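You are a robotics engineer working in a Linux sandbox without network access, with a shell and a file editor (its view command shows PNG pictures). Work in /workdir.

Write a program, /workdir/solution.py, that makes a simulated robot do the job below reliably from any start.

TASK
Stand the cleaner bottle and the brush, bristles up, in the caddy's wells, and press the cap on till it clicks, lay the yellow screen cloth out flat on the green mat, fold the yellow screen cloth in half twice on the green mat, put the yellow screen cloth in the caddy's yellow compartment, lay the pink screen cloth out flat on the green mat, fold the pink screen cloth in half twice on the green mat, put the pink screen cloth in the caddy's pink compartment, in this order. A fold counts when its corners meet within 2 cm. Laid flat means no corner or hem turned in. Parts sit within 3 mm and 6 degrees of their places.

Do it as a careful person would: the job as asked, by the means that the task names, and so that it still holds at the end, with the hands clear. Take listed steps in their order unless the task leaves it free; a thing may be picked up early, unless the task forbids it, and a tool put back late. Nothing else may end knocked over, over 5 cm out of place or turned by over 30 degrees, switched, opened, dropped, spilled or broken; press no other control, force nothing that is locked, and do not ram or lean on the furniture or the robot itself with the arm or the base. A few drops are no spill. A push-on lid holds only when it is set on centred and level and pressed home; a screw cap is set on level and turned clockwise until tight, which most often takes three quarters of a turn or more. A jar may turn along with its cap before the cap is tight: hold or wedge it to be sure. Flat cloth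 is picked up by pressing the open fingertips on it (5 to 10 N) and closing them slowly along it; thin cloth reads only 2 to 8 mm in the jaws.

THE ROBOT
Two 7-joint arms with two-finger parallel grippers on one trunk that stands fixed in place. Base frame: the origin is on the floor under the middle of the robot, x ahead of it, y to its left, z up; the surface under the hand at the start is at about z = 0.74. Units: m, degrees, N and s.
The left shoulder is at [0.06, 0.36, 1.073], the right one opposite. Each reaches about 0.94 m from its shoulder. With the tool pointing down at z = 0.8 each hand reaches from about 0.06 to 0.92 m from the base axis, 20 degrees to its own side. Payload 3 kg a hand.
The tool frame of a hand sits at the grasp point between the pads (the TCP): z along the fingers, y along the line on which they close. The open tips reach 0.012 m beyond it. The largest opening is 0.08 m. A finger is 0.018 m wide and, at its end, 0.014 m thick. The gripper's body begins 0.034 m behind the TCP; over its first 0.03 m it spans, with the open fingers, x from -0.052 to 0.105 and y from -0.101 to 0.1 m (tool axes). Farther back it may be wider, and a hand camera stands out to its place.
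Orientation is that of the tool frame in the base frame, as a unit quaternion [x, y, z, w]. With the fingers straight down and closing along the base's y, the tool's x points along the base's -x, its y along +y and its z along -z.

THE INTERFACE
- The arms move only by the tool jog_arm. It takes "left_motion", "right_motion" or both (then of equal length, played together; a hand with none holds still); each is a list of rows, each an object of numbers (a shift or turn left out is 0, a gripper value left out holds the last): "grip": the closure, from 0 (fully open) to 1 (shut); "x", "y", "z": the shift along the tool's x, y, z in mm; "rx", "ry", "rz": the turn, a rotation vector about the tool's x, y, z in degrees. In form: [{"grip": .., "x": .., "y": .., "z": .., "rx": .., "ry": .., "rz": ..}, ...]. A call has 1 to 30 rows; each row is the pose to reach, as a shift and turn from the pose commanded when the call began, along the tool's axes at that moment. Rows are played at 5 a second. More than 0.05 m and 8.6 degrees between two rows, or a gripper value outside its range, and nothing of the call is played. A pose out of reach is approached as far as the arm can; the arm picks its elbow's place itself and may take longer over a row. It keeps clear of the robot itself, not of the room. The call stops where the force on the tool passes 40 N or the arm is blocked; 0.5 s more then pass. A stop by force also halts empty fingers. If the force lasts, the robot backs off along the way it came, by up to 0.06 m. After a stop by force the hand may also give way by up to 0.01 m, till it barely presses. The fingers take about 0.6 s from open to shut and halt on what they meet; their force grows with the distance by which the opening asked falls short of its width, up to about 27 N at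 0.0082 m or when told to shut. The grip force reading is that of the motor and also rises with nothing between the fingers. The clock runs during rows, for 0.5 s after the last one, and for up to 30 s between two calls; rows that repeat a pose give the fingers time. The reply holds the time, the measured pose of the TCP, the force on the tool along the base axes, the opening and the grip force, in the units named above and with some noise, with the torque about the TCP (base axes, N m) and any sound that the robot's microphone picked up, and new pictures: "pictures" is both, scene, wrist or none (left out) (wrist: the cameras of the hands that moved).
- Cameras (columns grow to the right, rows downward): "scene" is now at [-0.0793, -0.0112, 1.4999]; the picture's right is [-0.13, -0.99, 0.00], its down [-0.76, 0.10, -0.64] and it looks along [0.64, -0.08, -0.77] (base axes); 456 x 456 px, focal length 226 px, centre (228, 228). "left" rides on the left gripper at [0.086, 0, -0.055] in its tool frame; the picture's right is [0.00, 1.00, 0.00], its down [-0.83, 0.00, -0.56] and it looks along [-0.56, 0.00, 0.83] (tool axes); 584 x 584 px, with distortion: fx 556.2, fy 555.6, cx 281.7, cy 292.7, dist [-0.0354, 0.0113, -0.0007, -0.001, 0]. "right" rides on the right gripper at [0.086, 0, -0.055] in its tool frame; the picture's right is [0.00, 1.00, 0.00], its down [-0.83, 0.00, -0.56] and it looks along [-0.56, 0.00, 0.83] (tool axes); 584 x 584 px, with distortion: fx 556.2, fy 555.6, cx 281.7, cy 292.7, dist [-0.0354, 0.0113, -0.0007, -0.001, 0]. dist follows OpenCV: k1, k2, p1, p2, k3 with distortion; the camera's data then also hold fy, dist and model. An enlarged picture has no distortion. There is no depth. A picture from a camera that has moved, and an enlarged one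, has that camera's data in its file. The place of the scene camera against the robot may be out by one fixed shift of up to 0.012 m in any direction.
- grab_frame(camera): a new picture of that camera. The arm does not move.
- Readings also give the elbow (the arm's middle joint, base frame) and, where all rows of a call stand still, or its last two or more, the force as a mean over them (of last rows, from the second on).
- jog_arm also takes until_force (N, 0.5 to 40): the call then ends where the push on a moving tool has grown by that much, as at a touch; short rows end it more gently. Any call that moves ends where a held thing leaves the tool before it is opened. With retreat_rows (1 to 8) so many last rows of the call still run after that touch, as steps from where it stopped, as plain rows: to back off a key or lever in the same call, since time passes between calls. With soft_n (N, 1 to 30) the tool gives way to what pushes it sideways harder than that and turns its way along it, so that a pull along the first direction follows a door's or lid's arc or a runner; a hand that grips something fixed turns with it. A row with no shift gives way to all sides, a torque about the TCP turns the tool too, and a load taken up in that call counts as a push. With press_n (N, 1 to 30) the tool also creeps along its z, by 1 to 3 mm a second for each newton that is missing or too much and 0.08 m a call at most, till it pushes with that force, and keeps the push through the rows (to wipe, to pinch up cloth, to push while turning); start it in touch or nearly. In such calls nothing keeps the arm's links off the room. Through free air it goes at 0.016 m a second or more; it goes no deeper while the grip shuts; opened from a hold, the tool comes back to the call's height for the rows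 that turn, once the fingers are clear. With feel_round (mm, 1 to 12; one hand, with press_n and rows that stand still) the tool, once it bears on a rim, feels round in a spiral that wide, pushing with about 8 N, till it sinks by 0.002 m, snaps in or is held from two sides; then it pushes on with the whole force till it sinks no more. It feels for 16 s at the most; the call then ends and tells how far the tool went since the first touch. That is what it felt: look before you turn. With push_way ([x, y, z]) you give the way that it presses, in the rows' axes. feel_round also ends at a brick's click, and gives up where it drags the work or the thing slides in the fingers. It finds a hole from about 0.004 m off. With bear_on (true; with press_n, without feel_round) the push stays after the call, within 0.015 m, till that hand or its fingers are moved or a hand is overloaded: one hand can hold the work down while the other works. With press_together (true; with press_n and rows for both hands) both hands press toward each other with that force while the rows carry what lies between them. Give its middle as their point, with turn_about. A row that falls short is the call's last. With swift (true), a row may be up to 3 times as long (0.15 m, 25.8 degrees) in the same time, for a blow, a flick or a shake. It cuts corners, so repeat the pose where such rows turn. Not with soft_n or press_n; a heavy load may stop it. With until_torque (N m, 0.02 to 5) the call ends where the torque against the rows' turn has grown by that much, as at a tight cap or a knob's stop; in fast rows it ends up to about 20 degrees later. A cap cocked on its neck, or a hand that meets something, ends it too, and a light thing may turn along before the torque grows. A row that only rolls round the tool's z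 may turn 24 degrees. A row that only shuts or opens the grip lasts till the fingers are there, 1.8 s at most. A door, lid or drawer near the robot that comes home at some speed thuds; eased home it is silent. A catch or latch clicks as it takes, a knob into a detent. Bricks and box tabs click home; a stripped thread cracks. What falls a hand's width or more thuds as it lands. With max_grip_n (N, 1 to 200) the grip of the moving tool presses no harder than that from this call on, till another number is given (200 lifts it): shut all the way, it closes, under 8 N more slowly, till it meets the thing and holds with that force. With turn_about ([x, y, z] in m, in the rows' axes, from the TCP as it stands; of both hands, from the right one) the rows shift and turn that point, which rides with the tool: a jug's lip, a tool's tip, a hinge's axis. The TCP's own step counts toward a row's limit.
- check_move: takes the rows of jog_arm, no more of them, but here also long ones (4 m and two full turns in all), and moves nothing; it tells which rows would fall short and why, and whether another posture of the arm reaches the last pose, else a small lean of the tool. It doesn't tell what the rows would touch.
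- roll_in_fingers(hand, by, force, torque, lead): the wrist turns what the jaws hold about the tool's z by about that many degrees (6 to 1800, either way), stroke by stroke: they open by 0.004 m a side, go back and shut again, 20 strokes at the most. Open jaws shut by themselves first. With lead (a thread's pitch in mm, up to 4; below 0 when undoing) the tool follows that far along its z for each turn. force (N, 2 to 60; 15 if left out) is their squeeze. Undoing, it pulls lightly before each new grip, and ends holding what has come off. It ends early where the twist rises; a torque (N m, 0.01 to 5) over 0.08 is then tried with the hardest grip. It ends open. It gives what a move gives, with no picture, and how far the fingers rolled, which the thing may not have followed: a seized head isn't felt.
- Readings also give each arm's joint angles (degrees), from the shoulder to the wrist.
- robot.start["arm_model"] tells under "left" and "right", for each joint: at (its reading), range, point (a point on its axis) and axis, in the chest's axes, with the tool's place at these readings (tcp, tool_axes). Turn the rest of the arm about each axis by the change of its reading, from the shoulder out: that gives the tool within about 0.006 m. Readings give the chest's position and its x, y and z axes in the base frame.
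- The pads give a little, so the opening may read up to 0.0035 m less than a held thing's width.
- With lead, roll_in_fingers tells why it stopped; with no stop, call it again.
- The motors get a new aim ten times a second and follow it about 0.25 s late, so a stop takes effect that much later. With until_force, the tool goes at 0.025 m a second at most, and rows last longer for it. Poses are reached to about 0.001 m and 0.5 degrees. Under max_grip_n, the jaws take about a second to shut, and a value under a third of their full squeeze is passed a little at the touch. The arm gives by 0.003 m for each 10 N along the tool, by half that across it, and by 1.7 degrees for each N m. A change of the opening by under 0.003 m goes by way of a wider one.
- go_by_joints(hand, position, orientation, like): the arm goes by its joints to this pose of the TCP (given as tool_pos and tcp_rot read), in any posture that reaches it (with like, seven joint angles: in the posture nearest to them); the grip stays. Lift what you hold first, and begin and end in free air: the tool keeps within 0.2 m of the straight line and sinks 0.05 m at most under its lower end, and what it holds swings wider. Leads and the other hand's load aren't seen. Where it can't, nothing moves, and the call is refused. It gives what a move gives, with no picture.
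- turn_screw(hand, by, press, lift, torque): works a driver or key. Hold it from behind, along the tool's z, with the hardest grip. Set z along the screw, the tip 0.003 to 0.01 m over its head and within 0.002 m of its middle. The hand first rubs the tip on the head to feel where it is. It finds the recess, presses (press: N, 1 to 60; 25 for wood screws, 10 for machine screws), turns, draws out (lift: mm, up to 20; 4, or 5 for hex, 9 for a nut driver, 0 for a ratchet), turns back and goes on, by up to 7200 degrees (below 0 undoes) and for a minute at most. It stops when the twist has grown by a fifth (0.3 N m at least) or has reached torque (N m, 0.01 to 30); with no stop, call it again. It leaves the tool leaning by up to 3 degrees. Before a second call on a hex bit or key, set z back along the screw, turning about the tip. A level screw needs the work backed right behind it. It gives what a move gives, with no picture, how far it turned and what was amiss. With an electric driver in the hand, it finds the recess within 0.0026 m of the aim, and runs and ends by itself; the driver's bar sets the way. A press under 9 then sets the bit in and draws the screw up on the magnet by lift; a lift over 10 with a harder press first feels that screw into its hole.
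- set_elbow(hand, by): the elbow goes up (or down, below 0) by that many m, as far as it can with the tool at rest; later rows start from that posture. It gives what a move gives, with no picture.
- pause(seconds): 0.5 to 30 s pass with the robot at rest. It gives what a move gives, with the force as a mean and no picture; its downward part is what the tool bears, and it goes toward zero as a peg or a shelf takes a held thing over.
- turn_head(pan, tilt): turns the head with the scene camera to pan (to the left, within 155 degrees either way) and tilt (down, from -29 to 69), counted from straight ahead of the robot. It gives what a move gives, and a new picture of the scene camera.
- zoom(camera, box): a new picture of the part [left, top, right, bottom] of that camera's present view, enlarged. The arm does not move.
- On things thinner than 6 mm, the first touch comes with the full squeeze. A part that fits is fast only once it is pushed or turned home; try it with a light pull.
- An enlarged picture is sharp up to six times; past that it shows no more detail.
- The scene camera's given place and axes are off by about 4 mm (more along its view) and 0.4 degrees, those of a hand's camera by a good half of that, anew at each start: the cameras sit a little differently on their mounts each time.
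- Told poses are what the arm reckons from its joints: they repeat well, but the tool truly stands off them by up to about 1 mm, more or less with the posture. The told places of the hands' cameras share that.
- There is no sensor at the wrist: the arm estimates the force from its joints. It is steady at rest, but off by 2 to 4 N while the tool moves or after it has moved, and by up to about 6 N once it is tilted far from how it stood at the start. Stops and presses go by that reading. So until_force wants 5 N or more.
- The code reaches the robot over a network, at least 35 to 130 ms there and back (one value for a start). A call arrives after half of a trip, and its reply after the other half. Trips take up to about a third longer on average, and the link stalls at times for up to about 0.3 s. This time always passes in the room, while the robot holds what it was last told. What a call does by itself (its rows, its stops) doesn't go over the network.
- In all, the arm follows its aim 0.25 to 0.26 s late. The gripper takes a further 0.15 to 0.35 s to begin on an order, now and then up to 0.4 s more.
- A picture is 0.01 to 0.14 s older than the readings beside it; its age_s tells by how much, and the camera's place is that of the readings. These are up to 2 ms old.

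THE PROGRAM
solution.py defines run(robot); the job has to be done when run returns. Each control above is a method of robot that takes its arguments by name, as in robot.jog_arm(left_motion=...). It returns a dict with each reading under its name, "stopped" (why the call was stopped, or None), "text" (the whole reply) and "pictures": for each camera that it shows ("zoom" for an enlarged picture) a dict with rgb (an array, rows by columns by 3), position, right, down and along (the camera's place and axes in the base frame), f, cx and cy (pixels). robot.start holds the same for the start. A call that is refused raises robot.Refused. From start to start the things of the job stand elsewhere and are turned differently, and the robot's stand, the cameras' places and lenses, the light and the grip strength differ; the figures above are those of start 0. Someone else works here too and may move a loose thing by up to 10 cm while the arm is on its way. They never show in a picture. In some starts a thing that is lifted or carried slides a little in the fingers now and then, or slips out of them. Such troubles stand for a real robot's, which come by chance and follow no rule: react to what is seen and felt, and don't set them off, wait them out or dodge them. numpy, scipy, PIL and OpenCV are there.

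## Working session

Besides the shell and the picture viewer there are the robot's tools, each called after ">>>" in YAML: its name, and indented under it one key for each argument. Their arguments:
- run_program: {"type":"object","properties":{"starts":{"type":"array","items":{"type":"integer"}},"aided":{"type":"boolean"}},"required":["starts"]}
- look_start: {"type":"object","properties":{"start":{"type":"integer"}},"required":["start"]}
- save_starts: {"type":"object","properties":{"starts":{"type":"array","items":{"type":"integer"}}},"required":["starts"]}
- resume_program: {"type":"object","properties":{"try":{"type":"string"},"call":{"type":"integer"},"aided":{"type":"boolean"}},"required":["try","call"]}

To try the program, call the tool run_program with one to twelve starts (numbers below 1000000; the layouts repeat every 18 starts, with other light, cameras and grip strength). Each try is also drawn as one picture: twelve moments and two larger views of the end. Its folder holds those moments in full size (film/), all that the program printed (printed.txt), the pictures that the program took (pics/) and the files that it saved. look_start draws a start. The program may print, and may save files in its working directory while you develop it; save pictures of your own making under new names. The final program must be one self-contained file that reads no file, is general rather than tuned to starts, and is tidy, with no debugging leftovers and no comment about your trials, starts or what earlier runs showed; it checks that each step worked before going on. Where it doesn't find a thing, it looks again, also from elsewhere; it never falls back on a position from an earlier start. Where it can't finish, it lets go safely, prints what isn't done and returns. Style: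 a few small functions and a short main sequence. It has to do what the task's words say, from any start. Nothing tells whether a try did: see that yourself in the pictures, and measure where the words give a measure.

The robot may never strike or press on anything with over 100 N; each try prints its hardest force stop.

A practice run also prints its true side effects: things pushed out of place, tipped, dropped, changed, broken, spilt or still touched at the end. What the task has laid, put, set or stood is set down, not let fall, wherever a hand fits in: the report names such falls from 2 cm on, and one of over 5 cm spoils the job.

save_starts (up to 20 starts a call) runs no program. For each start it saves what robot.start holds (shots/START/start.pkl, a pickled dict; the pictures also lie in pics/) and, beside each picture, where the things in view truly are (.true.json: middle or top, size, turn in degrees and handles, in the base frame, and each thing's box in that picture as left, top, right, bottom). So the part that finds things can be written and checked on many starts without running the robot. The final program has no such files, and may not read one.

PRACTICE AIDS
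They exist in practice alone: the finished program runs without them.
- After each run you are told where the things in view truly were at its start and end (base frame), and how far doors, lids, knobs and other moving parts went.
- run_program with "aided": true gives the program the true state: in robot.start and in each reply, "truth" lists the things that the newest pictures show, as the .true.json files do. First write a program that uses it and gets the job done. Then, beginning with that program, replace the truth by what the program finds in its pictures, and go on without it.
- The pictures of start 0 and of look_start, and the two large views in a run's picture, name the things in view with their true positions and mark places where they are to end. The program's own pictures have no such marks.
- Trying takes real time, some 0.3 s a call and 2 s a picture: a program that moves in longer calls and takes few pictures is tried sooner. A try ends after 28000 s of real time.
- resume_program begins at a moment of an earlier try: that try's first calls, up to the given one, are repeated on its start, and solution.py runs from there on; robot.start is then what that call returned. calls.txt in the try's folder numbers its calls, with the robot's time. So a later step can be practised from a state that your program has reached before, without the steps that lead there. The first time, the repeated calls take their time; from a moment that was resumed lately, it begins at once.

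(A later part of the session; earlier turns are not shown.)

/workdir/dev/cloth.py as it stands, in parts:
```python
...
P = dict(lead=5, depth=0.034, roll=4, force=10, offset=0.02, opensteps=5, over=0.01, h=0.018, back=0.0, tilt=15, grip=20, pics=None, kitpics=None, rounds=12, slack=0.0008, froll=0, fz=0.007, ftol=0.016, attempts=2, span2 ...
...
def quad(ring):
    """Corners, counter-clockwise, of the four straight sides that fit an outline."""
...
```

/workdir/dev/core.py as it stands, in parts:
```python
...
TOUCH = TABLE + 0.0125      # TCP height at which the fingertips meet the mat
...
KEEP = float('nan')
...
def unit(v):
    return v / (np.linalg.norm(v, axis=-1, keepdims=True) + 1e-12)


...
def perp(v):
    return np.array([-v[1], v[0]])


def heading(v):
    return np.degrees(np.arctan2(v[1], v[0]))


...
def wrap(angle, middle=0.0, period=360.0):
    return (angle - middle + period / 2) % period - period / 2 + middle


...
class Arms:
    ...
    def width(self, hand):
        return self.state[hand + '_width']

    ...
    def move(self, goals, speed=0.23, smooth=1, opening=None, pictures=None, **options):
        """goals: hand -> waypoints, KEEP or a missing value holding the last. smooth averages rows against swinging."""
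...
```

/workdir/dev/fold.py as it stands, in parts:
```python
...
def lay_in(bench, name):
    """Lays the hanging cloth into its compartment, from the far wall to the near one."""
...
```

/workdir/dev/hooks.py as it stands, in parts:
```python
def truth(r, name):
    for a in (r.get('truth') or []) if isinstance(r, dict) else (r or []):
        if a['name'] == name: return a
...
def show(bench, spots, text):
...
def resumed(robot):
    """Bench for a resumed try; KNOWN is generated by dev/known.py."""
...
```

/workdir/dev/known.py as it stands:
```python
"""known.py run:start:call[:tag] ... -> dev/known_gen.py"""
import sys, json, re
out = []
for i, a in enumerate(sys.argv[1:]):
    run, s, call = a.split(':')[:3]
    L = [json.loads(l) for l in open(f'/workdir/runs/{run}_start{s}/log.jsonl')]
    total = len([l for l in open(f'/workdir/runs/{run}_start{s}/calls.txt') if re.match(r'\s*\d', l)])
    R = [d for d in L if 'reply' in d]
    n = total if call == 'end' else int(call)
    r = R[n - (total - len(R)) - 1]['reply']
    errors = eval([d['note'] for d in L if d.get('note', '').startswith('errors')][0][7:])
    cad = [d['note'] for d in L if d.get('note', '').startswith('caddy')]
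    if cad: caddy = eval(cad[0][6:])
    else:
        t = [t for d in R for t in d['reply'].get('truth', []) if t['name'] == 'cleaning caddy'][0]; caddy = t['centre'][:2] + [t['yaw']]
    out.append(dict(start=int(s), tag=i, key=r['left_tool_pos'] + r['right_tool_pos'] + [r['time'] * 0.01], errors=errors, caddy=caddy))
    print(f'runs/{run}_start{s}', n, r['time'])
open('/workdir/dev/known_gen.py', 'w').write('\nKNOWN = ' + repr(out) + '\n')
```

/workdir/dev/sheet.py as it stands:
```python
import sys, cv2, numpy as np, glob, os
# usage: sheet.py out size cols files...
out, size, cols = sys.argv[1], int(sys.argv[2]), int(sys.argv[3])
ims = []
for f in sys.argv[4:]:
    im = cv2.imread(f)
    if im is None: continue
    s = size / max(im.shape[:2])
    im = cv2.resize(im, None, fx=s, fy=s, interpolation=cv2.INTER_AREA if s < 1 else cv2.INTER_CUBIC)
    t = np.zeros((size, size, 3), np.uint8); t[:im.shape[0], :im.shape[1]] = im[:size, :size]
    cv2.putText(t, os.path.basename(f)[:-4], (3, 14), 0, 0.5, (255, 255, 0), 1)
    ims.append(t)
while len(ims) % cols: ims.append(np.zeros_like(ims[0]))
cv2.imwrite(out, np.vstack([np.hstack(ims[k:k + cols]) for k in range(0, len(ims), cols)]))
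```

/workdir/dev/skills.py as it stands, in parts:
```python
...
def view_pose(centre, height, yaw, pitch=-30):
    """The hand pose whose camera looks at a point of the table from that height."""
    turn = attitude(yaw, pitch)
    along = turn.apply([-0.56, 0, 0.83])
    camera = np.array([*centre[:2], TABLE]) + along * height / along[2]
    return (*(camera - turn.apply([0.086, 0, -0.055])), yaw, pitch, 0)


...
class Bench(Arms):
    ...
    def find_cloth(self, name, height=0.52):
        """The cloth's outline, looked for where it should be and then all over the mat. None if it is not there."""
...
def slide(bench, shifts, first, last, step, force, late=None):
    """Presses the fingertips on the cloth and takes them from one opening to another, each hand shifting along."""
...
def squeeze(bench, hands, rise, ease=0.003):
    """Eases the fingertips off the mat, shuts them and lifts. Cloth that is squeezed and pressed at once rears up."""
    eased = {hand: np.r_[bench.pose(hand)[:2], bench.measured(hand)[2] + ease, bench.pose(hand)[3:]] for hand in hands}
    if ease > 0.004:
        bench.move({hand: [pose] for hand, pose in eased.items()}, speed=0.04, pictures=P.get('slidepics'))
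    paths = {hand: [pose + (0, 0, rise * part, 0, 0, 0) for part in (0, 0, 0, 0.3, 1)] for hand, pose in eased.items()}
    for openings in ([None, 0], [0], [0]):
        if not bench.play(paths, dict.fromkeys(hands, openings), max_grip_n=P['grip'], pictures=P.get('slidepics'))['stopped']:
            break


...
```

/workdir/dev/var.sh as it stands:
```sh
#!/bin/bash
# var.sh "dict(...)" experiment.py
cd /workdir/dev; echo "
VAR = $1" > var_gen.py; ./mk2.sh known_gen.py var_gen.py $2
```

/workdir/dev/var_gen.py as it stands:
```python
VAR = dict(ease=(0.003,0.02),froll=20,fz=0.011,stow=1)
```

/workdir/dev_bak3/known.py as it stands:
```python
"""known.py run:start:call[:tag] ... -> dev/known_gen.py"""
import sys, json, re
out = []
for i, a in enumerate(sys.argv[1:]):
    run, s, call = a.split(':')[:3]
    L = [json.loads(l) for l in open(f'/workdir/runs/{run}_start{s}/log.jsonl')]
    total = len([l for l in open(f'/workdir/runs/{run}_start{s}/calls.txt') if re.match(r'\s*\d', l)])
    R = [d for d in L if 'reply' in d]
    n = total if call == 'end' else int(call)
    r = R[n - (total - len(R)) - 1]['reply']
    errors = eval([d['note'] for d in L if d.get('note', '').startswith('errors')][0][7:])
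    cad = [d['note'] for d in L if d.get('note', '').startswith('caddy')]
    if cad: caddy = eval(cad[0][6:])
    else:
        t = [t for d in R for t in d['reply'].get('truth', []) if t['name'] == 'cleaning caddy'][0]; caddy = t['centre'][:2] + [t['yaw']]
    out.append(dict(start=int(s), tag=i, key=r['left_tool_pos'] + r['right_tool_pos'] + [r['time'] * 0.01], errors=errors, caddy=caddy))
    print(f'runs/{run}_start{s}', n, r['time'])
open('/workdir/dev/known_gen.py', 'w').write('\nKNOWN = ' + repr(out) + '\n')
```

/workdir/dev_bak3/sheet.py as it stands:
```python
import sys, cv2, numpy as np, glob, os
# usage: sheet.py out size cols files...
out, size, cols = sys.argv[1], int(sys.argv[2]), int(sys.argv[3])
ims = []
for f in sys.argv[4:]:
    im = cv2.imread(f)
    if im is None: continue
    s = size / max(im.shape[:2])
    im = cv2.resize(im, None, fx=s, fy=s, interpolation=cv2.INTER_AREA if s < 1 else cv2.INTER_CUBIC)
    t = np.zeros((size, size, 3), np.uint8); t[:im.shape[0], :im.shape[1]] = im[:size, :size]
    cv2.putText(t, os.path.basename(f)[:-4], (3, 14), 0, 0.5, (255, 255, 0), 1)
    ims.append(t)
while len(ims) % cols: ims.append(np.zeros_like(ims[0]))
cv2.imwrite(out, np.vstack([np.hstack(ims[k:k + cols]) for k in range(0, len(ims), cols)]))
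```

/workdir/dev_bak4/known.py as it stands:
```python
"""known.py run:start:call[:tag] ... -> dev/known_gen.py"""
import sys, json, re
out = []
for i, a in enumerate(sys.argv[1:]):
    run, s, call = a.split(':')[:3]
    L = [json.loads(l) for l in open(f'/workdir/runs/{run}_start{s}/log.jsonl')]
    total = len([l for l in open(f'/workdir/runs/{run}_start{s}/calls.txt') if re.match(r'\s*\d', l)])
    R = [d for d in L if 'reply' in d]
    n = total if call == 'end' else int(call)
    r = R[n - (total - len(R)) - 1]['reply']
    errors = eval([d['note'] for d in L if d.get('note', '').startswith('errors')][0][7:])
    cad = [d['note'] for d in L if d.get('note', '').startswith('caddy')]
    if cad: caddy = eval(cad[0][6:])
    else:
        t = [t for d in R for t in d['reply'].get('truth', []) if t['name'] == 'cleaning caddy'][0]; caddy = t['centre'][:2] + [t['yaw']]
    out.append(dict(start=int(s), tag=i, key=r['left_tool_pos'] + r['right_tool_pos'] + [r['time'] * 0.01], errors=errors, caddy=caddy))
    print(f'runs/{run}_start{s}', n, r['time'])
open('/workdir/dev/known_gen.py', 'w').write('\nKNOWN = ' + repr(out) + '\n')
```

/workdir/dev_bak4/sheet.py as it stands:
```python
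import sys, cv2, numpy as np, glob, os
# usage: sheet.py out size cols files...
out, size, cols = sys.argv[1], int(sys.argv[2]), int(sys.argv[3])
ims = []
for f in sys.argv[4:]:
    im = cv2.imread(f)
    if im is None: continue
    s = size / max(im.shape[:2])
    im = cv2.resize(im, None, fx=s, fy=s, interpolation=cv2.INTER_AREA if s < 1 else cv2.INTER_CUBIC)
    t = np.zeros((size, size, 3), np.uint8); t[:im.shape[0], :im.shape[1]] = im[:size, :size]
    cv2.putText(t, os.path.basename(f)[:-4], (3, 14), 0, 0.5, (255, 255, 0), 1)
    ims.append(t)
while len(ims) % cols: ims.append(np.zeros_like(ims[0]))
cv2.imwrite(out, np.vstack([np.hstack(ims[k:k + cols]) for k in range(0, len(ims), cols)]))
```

View /workdir/view/a.png

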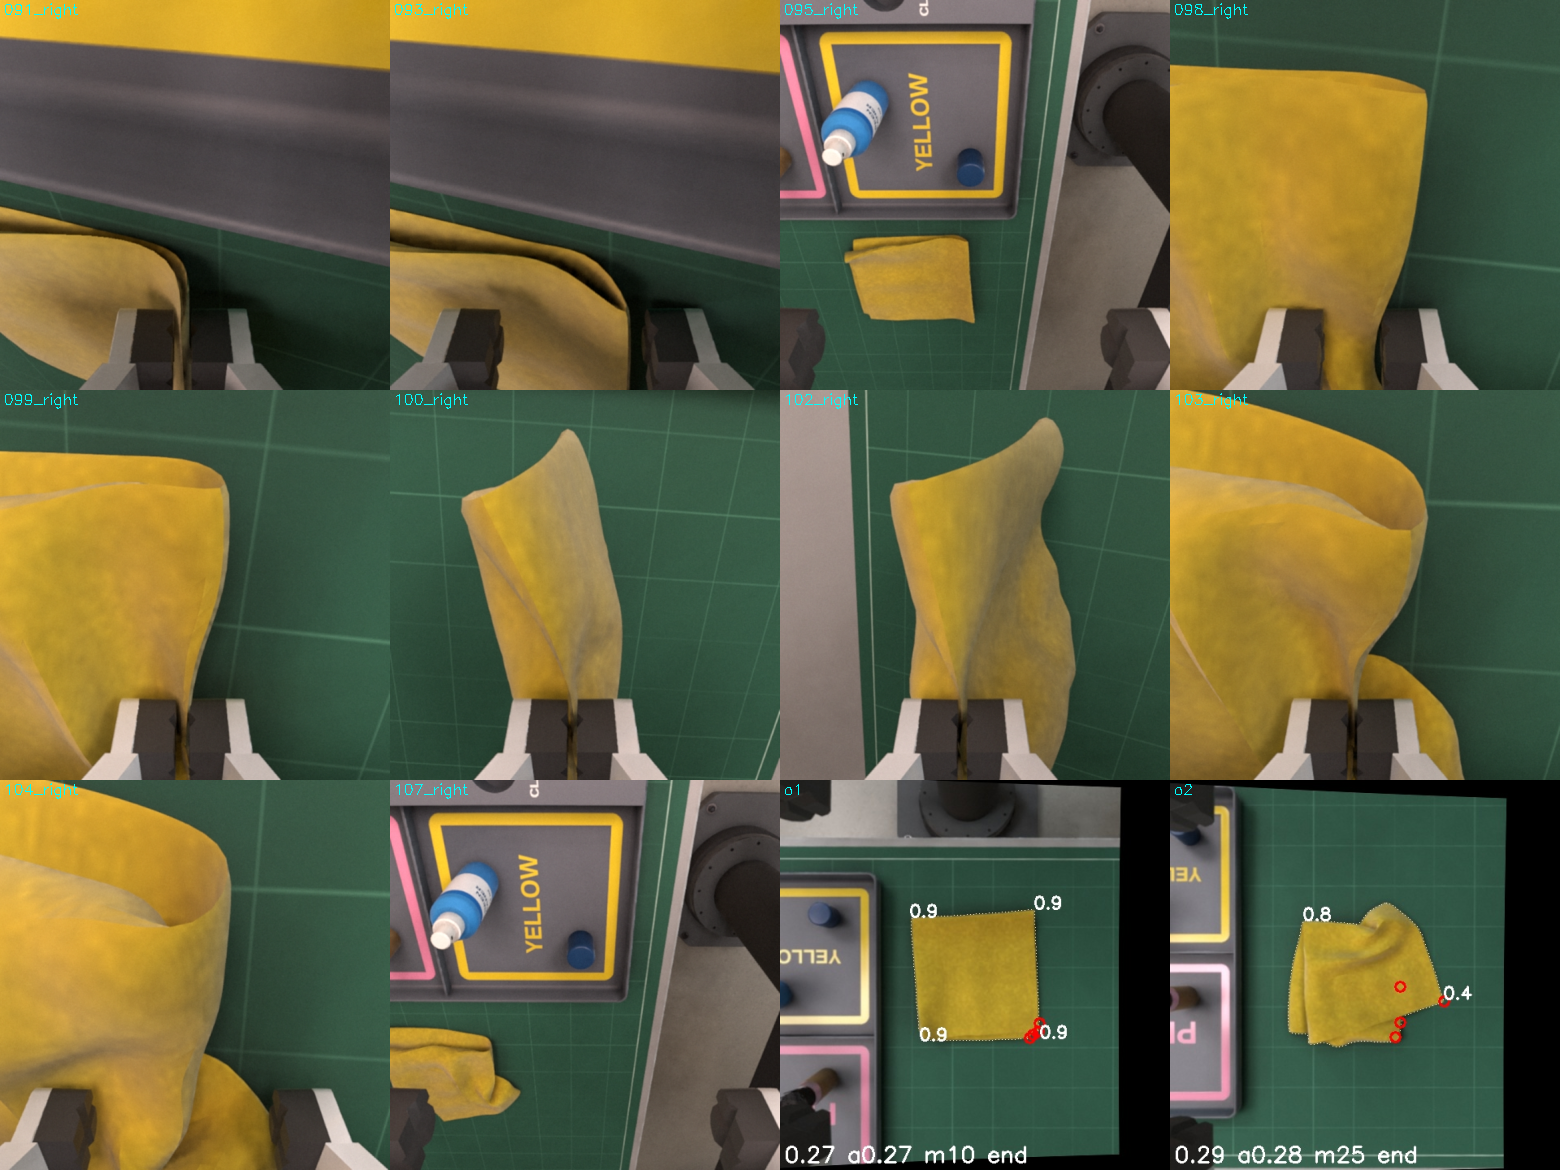

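```bash
cd /workdir; python3 - <<'E'
p='dev/skills.py'; s=open(p).read()
s=s.replace("""    if ease > 0.004:
        bench.move({hand: [pose] for hand, pose in eased.items()}, speed=0.04, pictures=P.get('slidepics'))
""","""    for _ in range(3 if ease > 0.004 else 0):
        if not bench.move({hand: [pose] for hand, pose in eased.items()}, speed=0.04, pictures=P.get('slidepics'))['stopped']:
            break
""")
open(p,'w').write(s)
E
cat > dev/h4.py <<'E'

_K = [0]
def side(bench):
    im = bench.robot.grab_frame(camera='left')['pictures']['left']['rgb']
    cv2.imwrite(f's{_K[0]}.png', np.ascontiguousarray(im[150:410, 130:430, ::-1])); _K[0] += 1

def spread_now(bench, tag):
    t = truth(bench.robot.last_truth, 'yellow screen cloth'); K = np.array(t['own_corners'])
    print(tag, max(round(1000 * np.linalg.norm(K[i] - K[j])) for i, j in combinations(range(4), 2)), (K * 1000 - (0, 0, 740)).round().astype(int).tolist(), bench.width('right'))

def run(robot):
    robot, bench, start, tag = resumed(robot)
    P.update(VAR); print(VAR)
    bench.places['yellow'] = np.array([0.51, 0.0])
    corners = quad(bench.find_cloth('yellow', 0.45)); crease = np.array([-1, 0])
    spread_now(bench, 'start')
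    k = max(range(4), key=lambda k: (corners[k] + corners[(k + 1) % 4]) @ crease)
    middle, ahead = (corners[k] + corners[(k + 1) % 4]) / 2, -perp(unit(corners[(k + 1) % 4] - corners[k]))
    yaw = wrap(heading(ahead) + 90, 80, 180); span = P['span']
    at = middle + ahead * (span / 2 - P['depth'])
    bench.move({'left': [view_pose(middle + (0.02, 0.02), 0.1, -90, 33)]}, opening=0.08)
    bench.move({'right': [(*at, TOUCH + 0.14, yaw, -12, -P['roll']), (*at, TOUCH + 0.025)]}, opening=span, max_grip_n=200)
    side(bench)
    bench.move({'right': [(*at, TOUCH + 0.01)]}, speed=0.05)
    ops = [span] + P['ops']
    for a, b in zip([span] + ops, ops):
        slide(bench, {'right': -ahead * (a - b) / 2}, a, b, 0.004, P['f']); side(bench)
    squeeze(bench, ['right'], 0.004, P['e']); side(bench); spread_now(bench, 'held')
    bench.move({'left': [view_pose(middle + (0.1, 0.1), 0.2, -90, 40)], 'right': [(*(middle - ahead * 0.07), 0.85, KEEP, KEEP, 0), (*(middle - ahead * 0.12), 0.93)]}, speed=0.1, smooth=3, pictures='wrist')
    cv2.imwrite(f's{_K[0]}.png', np.ascontiguousarray(bench.state['pictures']['left']['rgb'][..., ::-1])); spread_now(bench, 'hang')
    real, bench.caddy = bench.caddy, np.array([0.52, 0.0, 0]); lay_in(bench, 'pink'); bench.caddy = real
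    bench.places['yellow'] = np.array([0.62, 0.03]); bench.find_cloth('yellow', 0.45); show(bench, {}, 'end'); spread_now(bench, 'end')
E
python3 dev/known.py 034:3:end 035:3:68; dev/var.sh "dict(span=0.044,depth=0.025,roll=4,ops=[0.026,0.012],f=5,e=0.002)" h4.py
```

```text
runs/034_start3 68 175.8
runs/035_start3 68 174.5
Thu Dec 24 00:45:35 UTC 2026
```

>>> resume_program:
  try: "runs/034_start3"
  call: 68
  aided: true

```text
start 3: the program ran to its end; ended at 218 s after 20 calls; force stops 0; side effects: none; picture: runs/036_start3/film.png
truly, at the start (base frame, m): cleaning caddy middle [0.591, -0.241, 0.758], turned -90.0 degrees; screen cleaner bottle middle [0.541, -0.241, 0.803], turned -90.0 degrees; dusting brush middle [0.641, -0.181, 0.791], turned -90.0 degrees; bottle cap middle [0.446, -0.176, 0.76], turned 90.0 degrees; yellow screen cloth middle [0.489, 0.358, 0.758], its own corners [[0.429, 0.288, 0.741], [0.477, 0.364, 0.741], [0.534, 0.458, 0.741], [0.571, 0.385, 0.753]], 21% lying open; green mat top [0.607, -0.075, 0.74], turned -90.0 degrees; caddy's yellow compartment top [0.494, -0.214, 0.744], turned -90.0 degrees; pink screen cloth middle [0.725, 0.354, 0.761], its own corners [[0.634, 0.305, 0.741], [0.67, 0.413, 0.742], [0.682, 0.453, 0.769], [0.799, 0.278, 0.767]], 27% lying open; caddy's pink compartment top [0.688, -0.214, 0.744], turned -90.0 degrees; orange t-shirt middle [0.57, -0.547, 0.793], its own corners (two of the hem, then the upper outer ends) [[0.691, -0.526, 0.795], [0.687, -0.591, 0.79], [0.6, -0.618, 0.791], [0.605, -0.475, 0.793]], the middle of its top edge [0.696, -0.547, 0.789], 28% lying open; folded orange t-shirt middle [0.58, -0.553, 0.771], turned -89.0 degrees; folded orange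 t-shirt middle [0.588, -0.548, 0.75], turned -91.0 degrees
truly, at the end (base frame, m): cleaning caddy middle [0.591, -0.241, 0.758], turned -90.0 degrees; screen cleaner bottle middle [0.541, -0.241, 0.803], turned -90.0 degrees; dusting brush middle [0.645, -0.179, 0.791], turned -107.0 degrees; bottle cap middle [0.446, -0.176, 0.76], turned 90.0 degrees; yellow screen cloth middle [0.622, 0.032, 0.747], its own corners [[0.698, 0.089, 0.741], [0.678, 0.094, 0.741], [0.705, 0.104, 0.741], [0.704, 0.086, 0.741]], 28% lying open; green mat top [0.607, -0.075, 0.74], turned -90.0 degrees; caddy's yellow compartment top [0.494, -0.214, 0.744], turned -90.0 degrees; pink screen cloth middle [0.752, 0.434, 0.756], its own corners [[0.713, 0.381, 0.741], [0.729, 0.419, 0.741], [0.765, 0.501, 0.743], [0.765, 0.44, 0.798]], 17% lying open; caddy's pink compartment top [0.688, -0.214, 0.744], turned -90.0 degrees; orange t-shirt middle [0.57, -0.547, 0.793], its own corners (two of the hem, then the upper outer ends) [[0.691, -0.526, 0.795], [0.687, -0.591, 0.79], [0.6, -0.618, 0.791], [0.605, -0.475, 0.793]], the middle of its top edge [0.696, -0.547, 0.789], 28% lying open; folded orange t-shirt middle [0.58, -0.553, 0.771], turned -89.0 degrees; folded orange t-shirt middle [0.588, -0.548, 0.75], turned -91.0 degrees
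{'span': 0.044, 'depth': 0.025, 'roll': 4, 'ops': [0.026, 0.012], 'f': 5, 'e': 0.002}
start 14 [[584, 72, 2], [573, 79, 2], [584, 79, 4], [585, 72, 3]] 0.0797
held 13 [[582, 75, 2], [571, 81, 2], [581, 82, 4], [583, 75, 3]] 0.0051
hang 25 [[559, 66, 39], [551, 68, 43], [576, 69, 44], [569, 61, 38]] 0.0049
end 29 [[698, 89, 1], [678, 94, 1], [705, 104, 1], [704, 86, 1]] 0.08
```

```bash
cd /workdir; R=$(ls -d runs/* | tail -1); python3 dev/sheet.py view/a.png 390 4 $R/s?.png $R/o1.jpg
```

```text
(no output)
```

View /workdir/view/a.png

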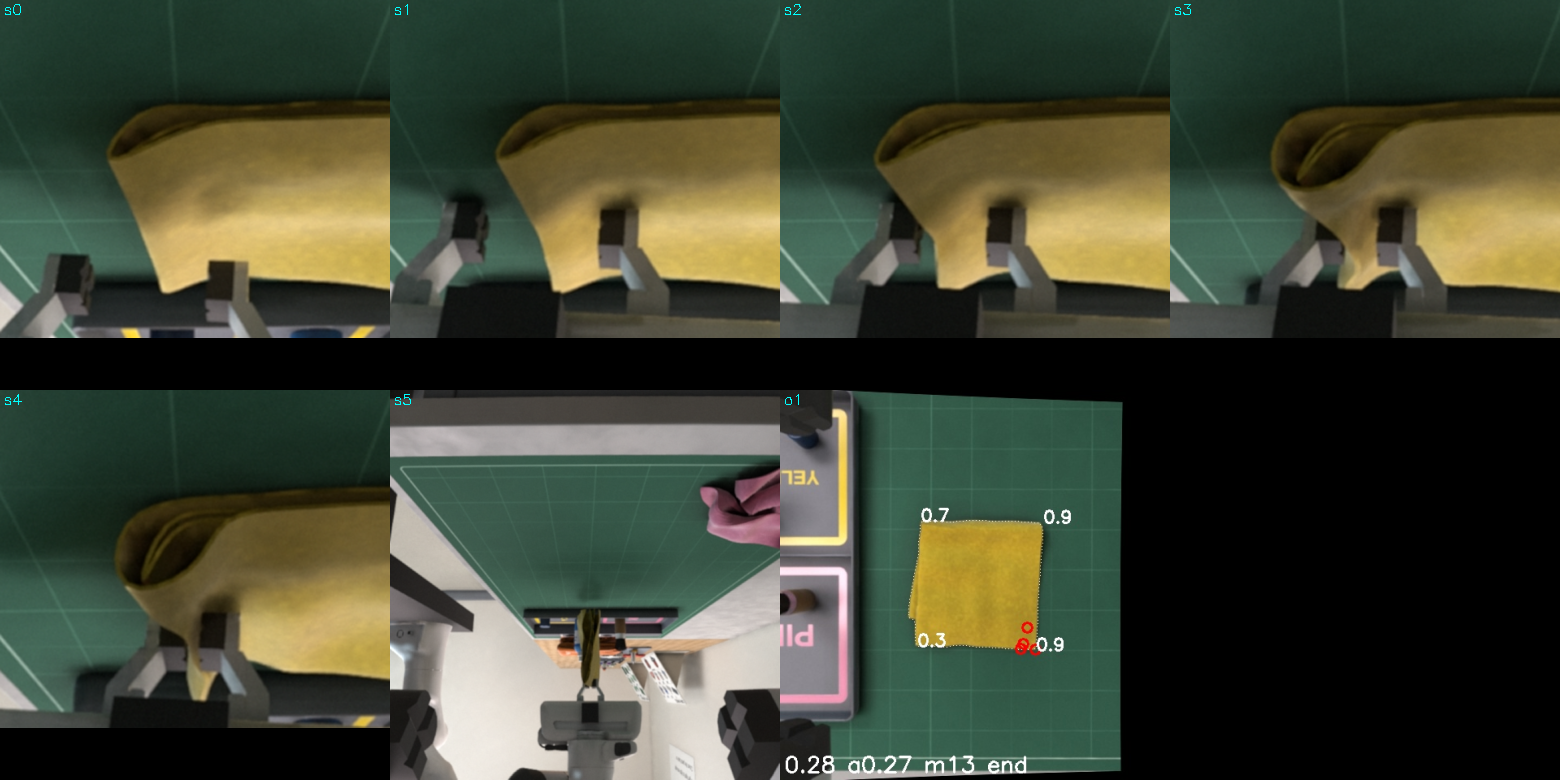

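```bash
cd /workdir && wc -l dev/*.py | tail -60
```

```text
    25 dev/an1.py
    26 dev/an2.py
    14 dev/an3.py
   108 dev/cam.py
   174 dev/cloth.py
   115 dev/core.py
     7 dev/corners.py
   109 dev/devlib.py
    36 dev/e1.py
    57 dev/e2.py
    18 dev/e3.py
    28 dev/e4.py
    83 dev/e5.py
    68 dev/e6.py
    25 dev/e7.py
    11 dev/e8.py
    13 dev/e9.py
    21 dev/f1.py
    21 dev/f2.py
    48 dev/f3.py
   146 dev/fold.py
    12 dev/g1.py
    25 dev/h1.py
    13 dev/h2.py
    16 dev/h3.py
    32 dev/h4.py
    63 dev/hooks.py
    26 dev/k0.py
    20 dev/k1.py
    20 dev/k2.py
    17 dev/k3.py
   148 dev/kit.py
    18 dev/known.py
     2 dev/known_gen.py
   122 dev/lib0.py
    26 dev/logger.py
    30 dev/main.py
    89 dev/mock.py
     4 dev/n.py
     9 dev/notes.py
    20 dev/off.py
    68 dev/prim0.py
    10 dev/rep.py
    11 dev/seq.py
    14 dev/sheet.py
    15 dev/showlog.py
   425 dev/skills.py
   135 dev/things.py
     3 dev/v0.py
     2 dev/var_gen.py
    57 dev/vis0.py
  2605 total
```

```bash
cd /workdir && cat dev/core.py dev/cam.py
```

```text
from collections import namedtuple
from itertools import combinations, permutations, product

import numpy as np
import cv2
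from scipy.ndimage import gaussian_filter1d, map_coordinates, maximum_filter1d
from scipy.optimize import minimize
from scipy.spatial.transform import Rotation as Rot

TABLE = 0.74
TOUCH = TABLE + 0.0125      # TCP height at which the fingertips meet the mat
SIDE = {'left': 1, 'right': -1}
KEEP = float('nan')
GIVE = 0.00035      # of a pressing arm, in m per N


class Failed(Exception):
    """A step that could not be done."""


def unit(v):
    return v / (np.linalg.norm(v, axis=-1, keepdims=True) + 1e-12)


def cross(a, b):
    return a[..., 0] * b[..., 1] - a[..., 1] * b[..., 0]


def perp(v):
    return np.array([-v[1], v[0]])


def heading(v):
    return np.degrees(np.arctan2(v[1], v[0]))


def towards(angle):
    return np.array([np.cos(np.radians(angle)), np.sin(np.radians(angle))])


def wrap(angle, middle=0.0, period=360.0):
    return (angle - middle + period / 2) % period - period / 2 + middle


def dist(a, b):
    return float(np.linalg.norm(np.asarray(a)[:2] - np.asarray(b)[:2]))


def attitude(yaw, pitch=0.0, roll=0.0):
    """Fingers down, the hand camera looking towards yaw; pitch leans the hand over to the camera's side."""
    return Rot.from_euler('ZYX', [yaw, -pitch, roll], degrees=True) * Rot.from_quat([0, 1, 0, 0])


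class Arms:
    """Moves the hands through poses (x, y, z, yaw, pitch, roll) in the base frame."""

    def __init__(self, robot):
        self.robot, self.state, self.sounds = robot, robot.start, ''
        self.aims = {hand: self.measured(hand) for hand in SIDE}

    def measured(self, hand):
        turn = Rot.from_quat(self.state[hand + '_tcp_rot']) * Rot.from_quat([0, 1, 0, 0]).inv()
        yaw, pitch, roll = turn.as_euler('ZYX', degrees=True)
        return np.array([*self.state[hand + '_tool_pos'], wrap(yaw, -80 * SIDE[hand]), -pitch, roll])

    def pose(self, hand):
        return self.aims[hand].copy()

    def width(self, hand):
        return self.state[hand + '_width']

    def play(self, paths, openings=None, **options):
        """One call through a pose a row. Rows count from the commanded pose, so that is kept track of."""
        for hand, path in paths.items():
            origin, back = self.aims[hand][:3], attitude(*self.aims[hand][3:]).inv()
            steps = [(*back.apply(q[:3] - origin) * 1000, *(back * attitude(*q[3:])).as_rotvec(degrees=True)) for q in path]
            rows = options[hand + '_motion'] = [dict(zip(('x', 'y', 'z', 'rx', 'ry', 'rz'), map(float, s))) for s in steps]
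            for row, opening in zip(rows, (openings or {}).get(hand, ())):
                row.update({} if opening is None else {'grip': float(np.clip(1 - opening / 0.08, 0, 1))})
        self.state = self.robot.jog_arm(**{name: value for name, value in options.items() if value is not None})
        self.sounds += str(self.state.get('heard') or '')
        for hand in SIDE:
            aim, now = np.array(paths[hand][-1] if hand in paths else self.aims[hand]), self.measured(hand)
            if 'press_n' in options or options.get('pictures') or hand not in paths:
                aim[:3] = now[:3] - (0, 0, GIVE * options.get('press_n', 0) * (hand in paths))
            astray = np.linalg.norm(aim[:3] - now[:3]) > 0.009 or abs(aim[3:] - now[3:]).max() > 2
            self.aims[hand] = now if astray or self.state['stopped'] and hand in paths else aim
        return self.state

    def move(self, goals, speed=0.23, smooth=1, opening=None, pictures=None, **options):
        """goals: hand -> waypoints, KEEP or a missing value holding the last. smooth averages rows against swinging."""
        ways, most = {}, max(map(len, goals.values()))
        for hand, points in goals.items():
            way = [self.pose(hand)]
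            for point in [*points, *[()] * (most - len(points))]:
                q = np.r_[point, [KEEP] * (6 - len(point))]
                way.append(np.where(np.isnan(q), way[-1], q))
            ways[hand] = np.array(way)
        steps = [np.diff(way, axis=0) for way in ways.values()]
        seconds = np.max([np.maximum(np.linalg.norm(d[:, :3], axis=1) / speed, np.linalg.norm(d[:, 3:], axis=1) / 38)
                          for d in steps], axis=0)
        knots = np.r_[0, np.cumsum(seconds + 1e-6)]
        times = np.linspace(0, knots[-1], int(np.ceil(knots[-1] / 0.2)) + 1)[1:]
        paths, still = {}, 2 if pictures else 0
        for hand, way in ways.items():
            path = np.array([np.interp(times, knots, column) for column in way.T]).T
            path = np.vstack([way[:1]] * (smooth - 1) + [path] + [way[-1:]] * (smooth - 1 + still))
            paths[hand] = np.array([path[i:i + smooth].mean(axis=0) for i in range(len(path) - smooth + 1)])
        count = len(times) + smooth - 1 + still
        for first in range(0, count, 30):
            reply = self.play({hand: path[first:first + 30] for hand, path in paths.items()}, dict.fromkeys(paths, [opening] * 30),
                              pictures=pictures if first + 30 >= count else None, **options)
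            if reply['stopped']:
                break
        return reply


# ---------------------------------------------------------------- pictures

def axes(pic):
    return np.array([pic['right'], pic['down'], pic['along']])


def lens(pic):
    matrix = np.array([[pic['f'], 0, pic['cx'] - 0.5], [0, pic.get('fy') or pic['f'], pic['cy'] - 0.5], [0, 0, 1]])
    return matrix, np.array(pic['dist'] if pic.get('dist') is not None else [0] * 5, float)


def project(pic, points):
    """Pixels of points of the base frame; those far outside the view are put just outside it."""
    local = (np.reshape(points, (-1, 3)) - pic['position']) @ axes(pic).T
    local = np.clip(local / np.maximum(local[:, 2:], 1e-3), -1.5, 1.5)
    return cv2.projectPoints(local, np.zeros(3), np.zeros(3), *lens(pic))[0][:, 0]


def on_plane(pic, pixels, z):
    flat = cv2.undistortPoints(np.reshape(pixels, (-1, 1, 2)).astype(float), *lens(pic))[:, 0]
    rays = np.c_[flat, np.ones(len(flat))] @ axes(pic)
    return (pic['position'] + rays * (z - pic['position'][2]) / rays[:, 2:])[:, :2]


class Plan:
    """A picture redrawn as seen from straight above, true to scale at height z; rows run along x, columns along y."""

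    def __init__(self, pic, centre, half, z=TABLE, step=0.001):
        self.origin, self.step = np.asarray(centre[:2]) - half, step
        size = int(2 * half / step)
        coarse = np.arange(0, size + 8, 8) * step
        grid = np.stack(np.meshgrid(coarse + self.origin[0], coarse + self.origin[1], z, indexing='ij'), axis=-1)
        pixels = project(pic, grid).reshape(len(coarse), len(coarse), 2).astype(np.float32)
        pixels = cv2.warpAffine(pixels, np.eye(2, 3) * 8, (size, size))
        self.rgb = cv2.remap(pic['rgb'], pixels, None, cv2.INTER_LINEAR)

    def points(self, pixels):
        return np.reshape(pixels, (-1, 2))[:, ::-1] * self.step + self.origin

    def pixels(self, points):
        return np.round((np.reshape(points, (-1, 2)) - self.origin) / self.step)[:, ::-1].astype(np.int32)

    def outlines(self, mask):
        """The outlines of a mask, the largest first."""
        found = cv2.findContours(mask, cv2.RETR_EXTERNAL, cv2.CHAIN_APPROX_NONE)[0]
        return [self.points(c) for c in sorted(found, key=cv2.contourArea, reverse=True)]


def colour(rgb, name):
    r, g, b = cv2.split(cv2.GaussianBlur(rgb.astype(np.float32), (0, 0), 0.9) + 1)
    rg, rb, bg = (r - g) / (r + g), (r - b) / (r + b), (b - g) / (b + g)
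    mask = {'yellow': (rg > -0.06) & (rg < 0.2) & (rb > 0.16) & (bg < -0.11) & (r > 25),
            'pink': (rg > 0.09) & (bg > -0.04) & (r > 25),
            'wood': (rg > 0.08) & (rg < 0.22) & (bg < -0.08) & (bg > -0.3) & (r > 25) & (r < 165),
            'green': (rg < -0.1) & (bg < -0.02),
            'blue': (rb < -0.15) & (bg > 0.07)}[name]
    return mask.astype(np.uint8)


def disc(size):
    return cv2.getStructuringElement(cv2.MORPH_ELLIPSE, (size, size))


def mat_marks(plan):
    """The mat's ruling with the shading taken out, and where the bare mat is."""
    grey = np.log(plan.rgb.astype(np.float32) @ [0.5, 0.3, 0.2] + 8)
    marks = cv2.GaussianBlur(grey, (0, 0), 1.3) - cv2.GaussianBlur(grey, (0, 0), 5)
    bare = cv2.erode(colour(cv2.medianBlur(plan.rgb, 7), 'green'), np.ones((41, 41), np.uint8))
    return np.clip(100 + marks * 1000, 0, 255).astype(np.uint8), bare


def mount_effect(pic, points):
    """How points seen on the table shift with a shift and a turn of the camera along its own axes."""
    rays = np.c_[points, np.full(len(points), TABLE)] - pic['position']
    moves = np.concatenate([np.tile(axes(pic), (len(rays), 1, 1)), np.cross(axes(pic), rays[:, None])], axis=1)
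    return (moves - rays[:, None] * moves[..., 2:] / rays[:, None, 2:])[..., :2].transpose(0, 2, 1)


def mount_errors(views, centre):
    """The errors of the hand cameras' mounts that make all views (hand, picture) of the mat agree."""
    plans = [Plan(pic, centre, 0.25) for _, pic in views]
    marks = [mat_marks(plan) for plan in plans]
    effects, misses = [np.zeros((0, 12))], [np.zeros(0)]
    for i, j in combinations(range(len(views)), 2):
        first = cv2.goodFeaturesToTrack(marks[i][0], 40, 0.1, 30, mask=marks[i][1] & marks[j][1], blockSize=9)
        if first is None:
            continue
        second = cv2.calcOpticalFlowPyrLK(marks[i][0], marks[j][0], first, None, winSize=(25, 25), maxLevel=1)[0]
        a, b = plans[i].points(first), plans[j].points(second)
        effect = np.zeros((len(a), 2, 2, 6))
        effect[:, :, int(views[i][0] == 'right')] += mount_effect(views[i][1], a)
        effect[:, :, int(views[j][0] == 'right')] -= mount_effect(views[j][1], b)
        effects.append(effect.reshape(-1, 12))
        misses.append((b - a).ravel())
    spread = np.tile(np.repeat([0.002, 0.004], 3), 2)
    effect, miss = np.vstack(effects) * spread, np.concatenate(misses)
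    errors = np.zeros(12)
    for scale in (0.004, 0.002, 0.001, 0.0007):
        weight = 1 / (1 + ((effect @ errors - miss) / scale) ** 2) / 0.002 ** 2
        errors = np.linalg.solve(effect.T * weight @ effect + np.eye(12), effect.T * weight @ miss)
    return dict(zip(SIDE, (errors * spread).reshape(2, 6)))


def corrected(pic, error):
    turned = Rot.from_rotvec(error[3:] @ axes(pic)).apply(axes(pic))
    return {**pic, 'position': pic['position'] + error[:3] @ axes(pic), **dict(zip(('right', 'down', 'along'), turned))}
```

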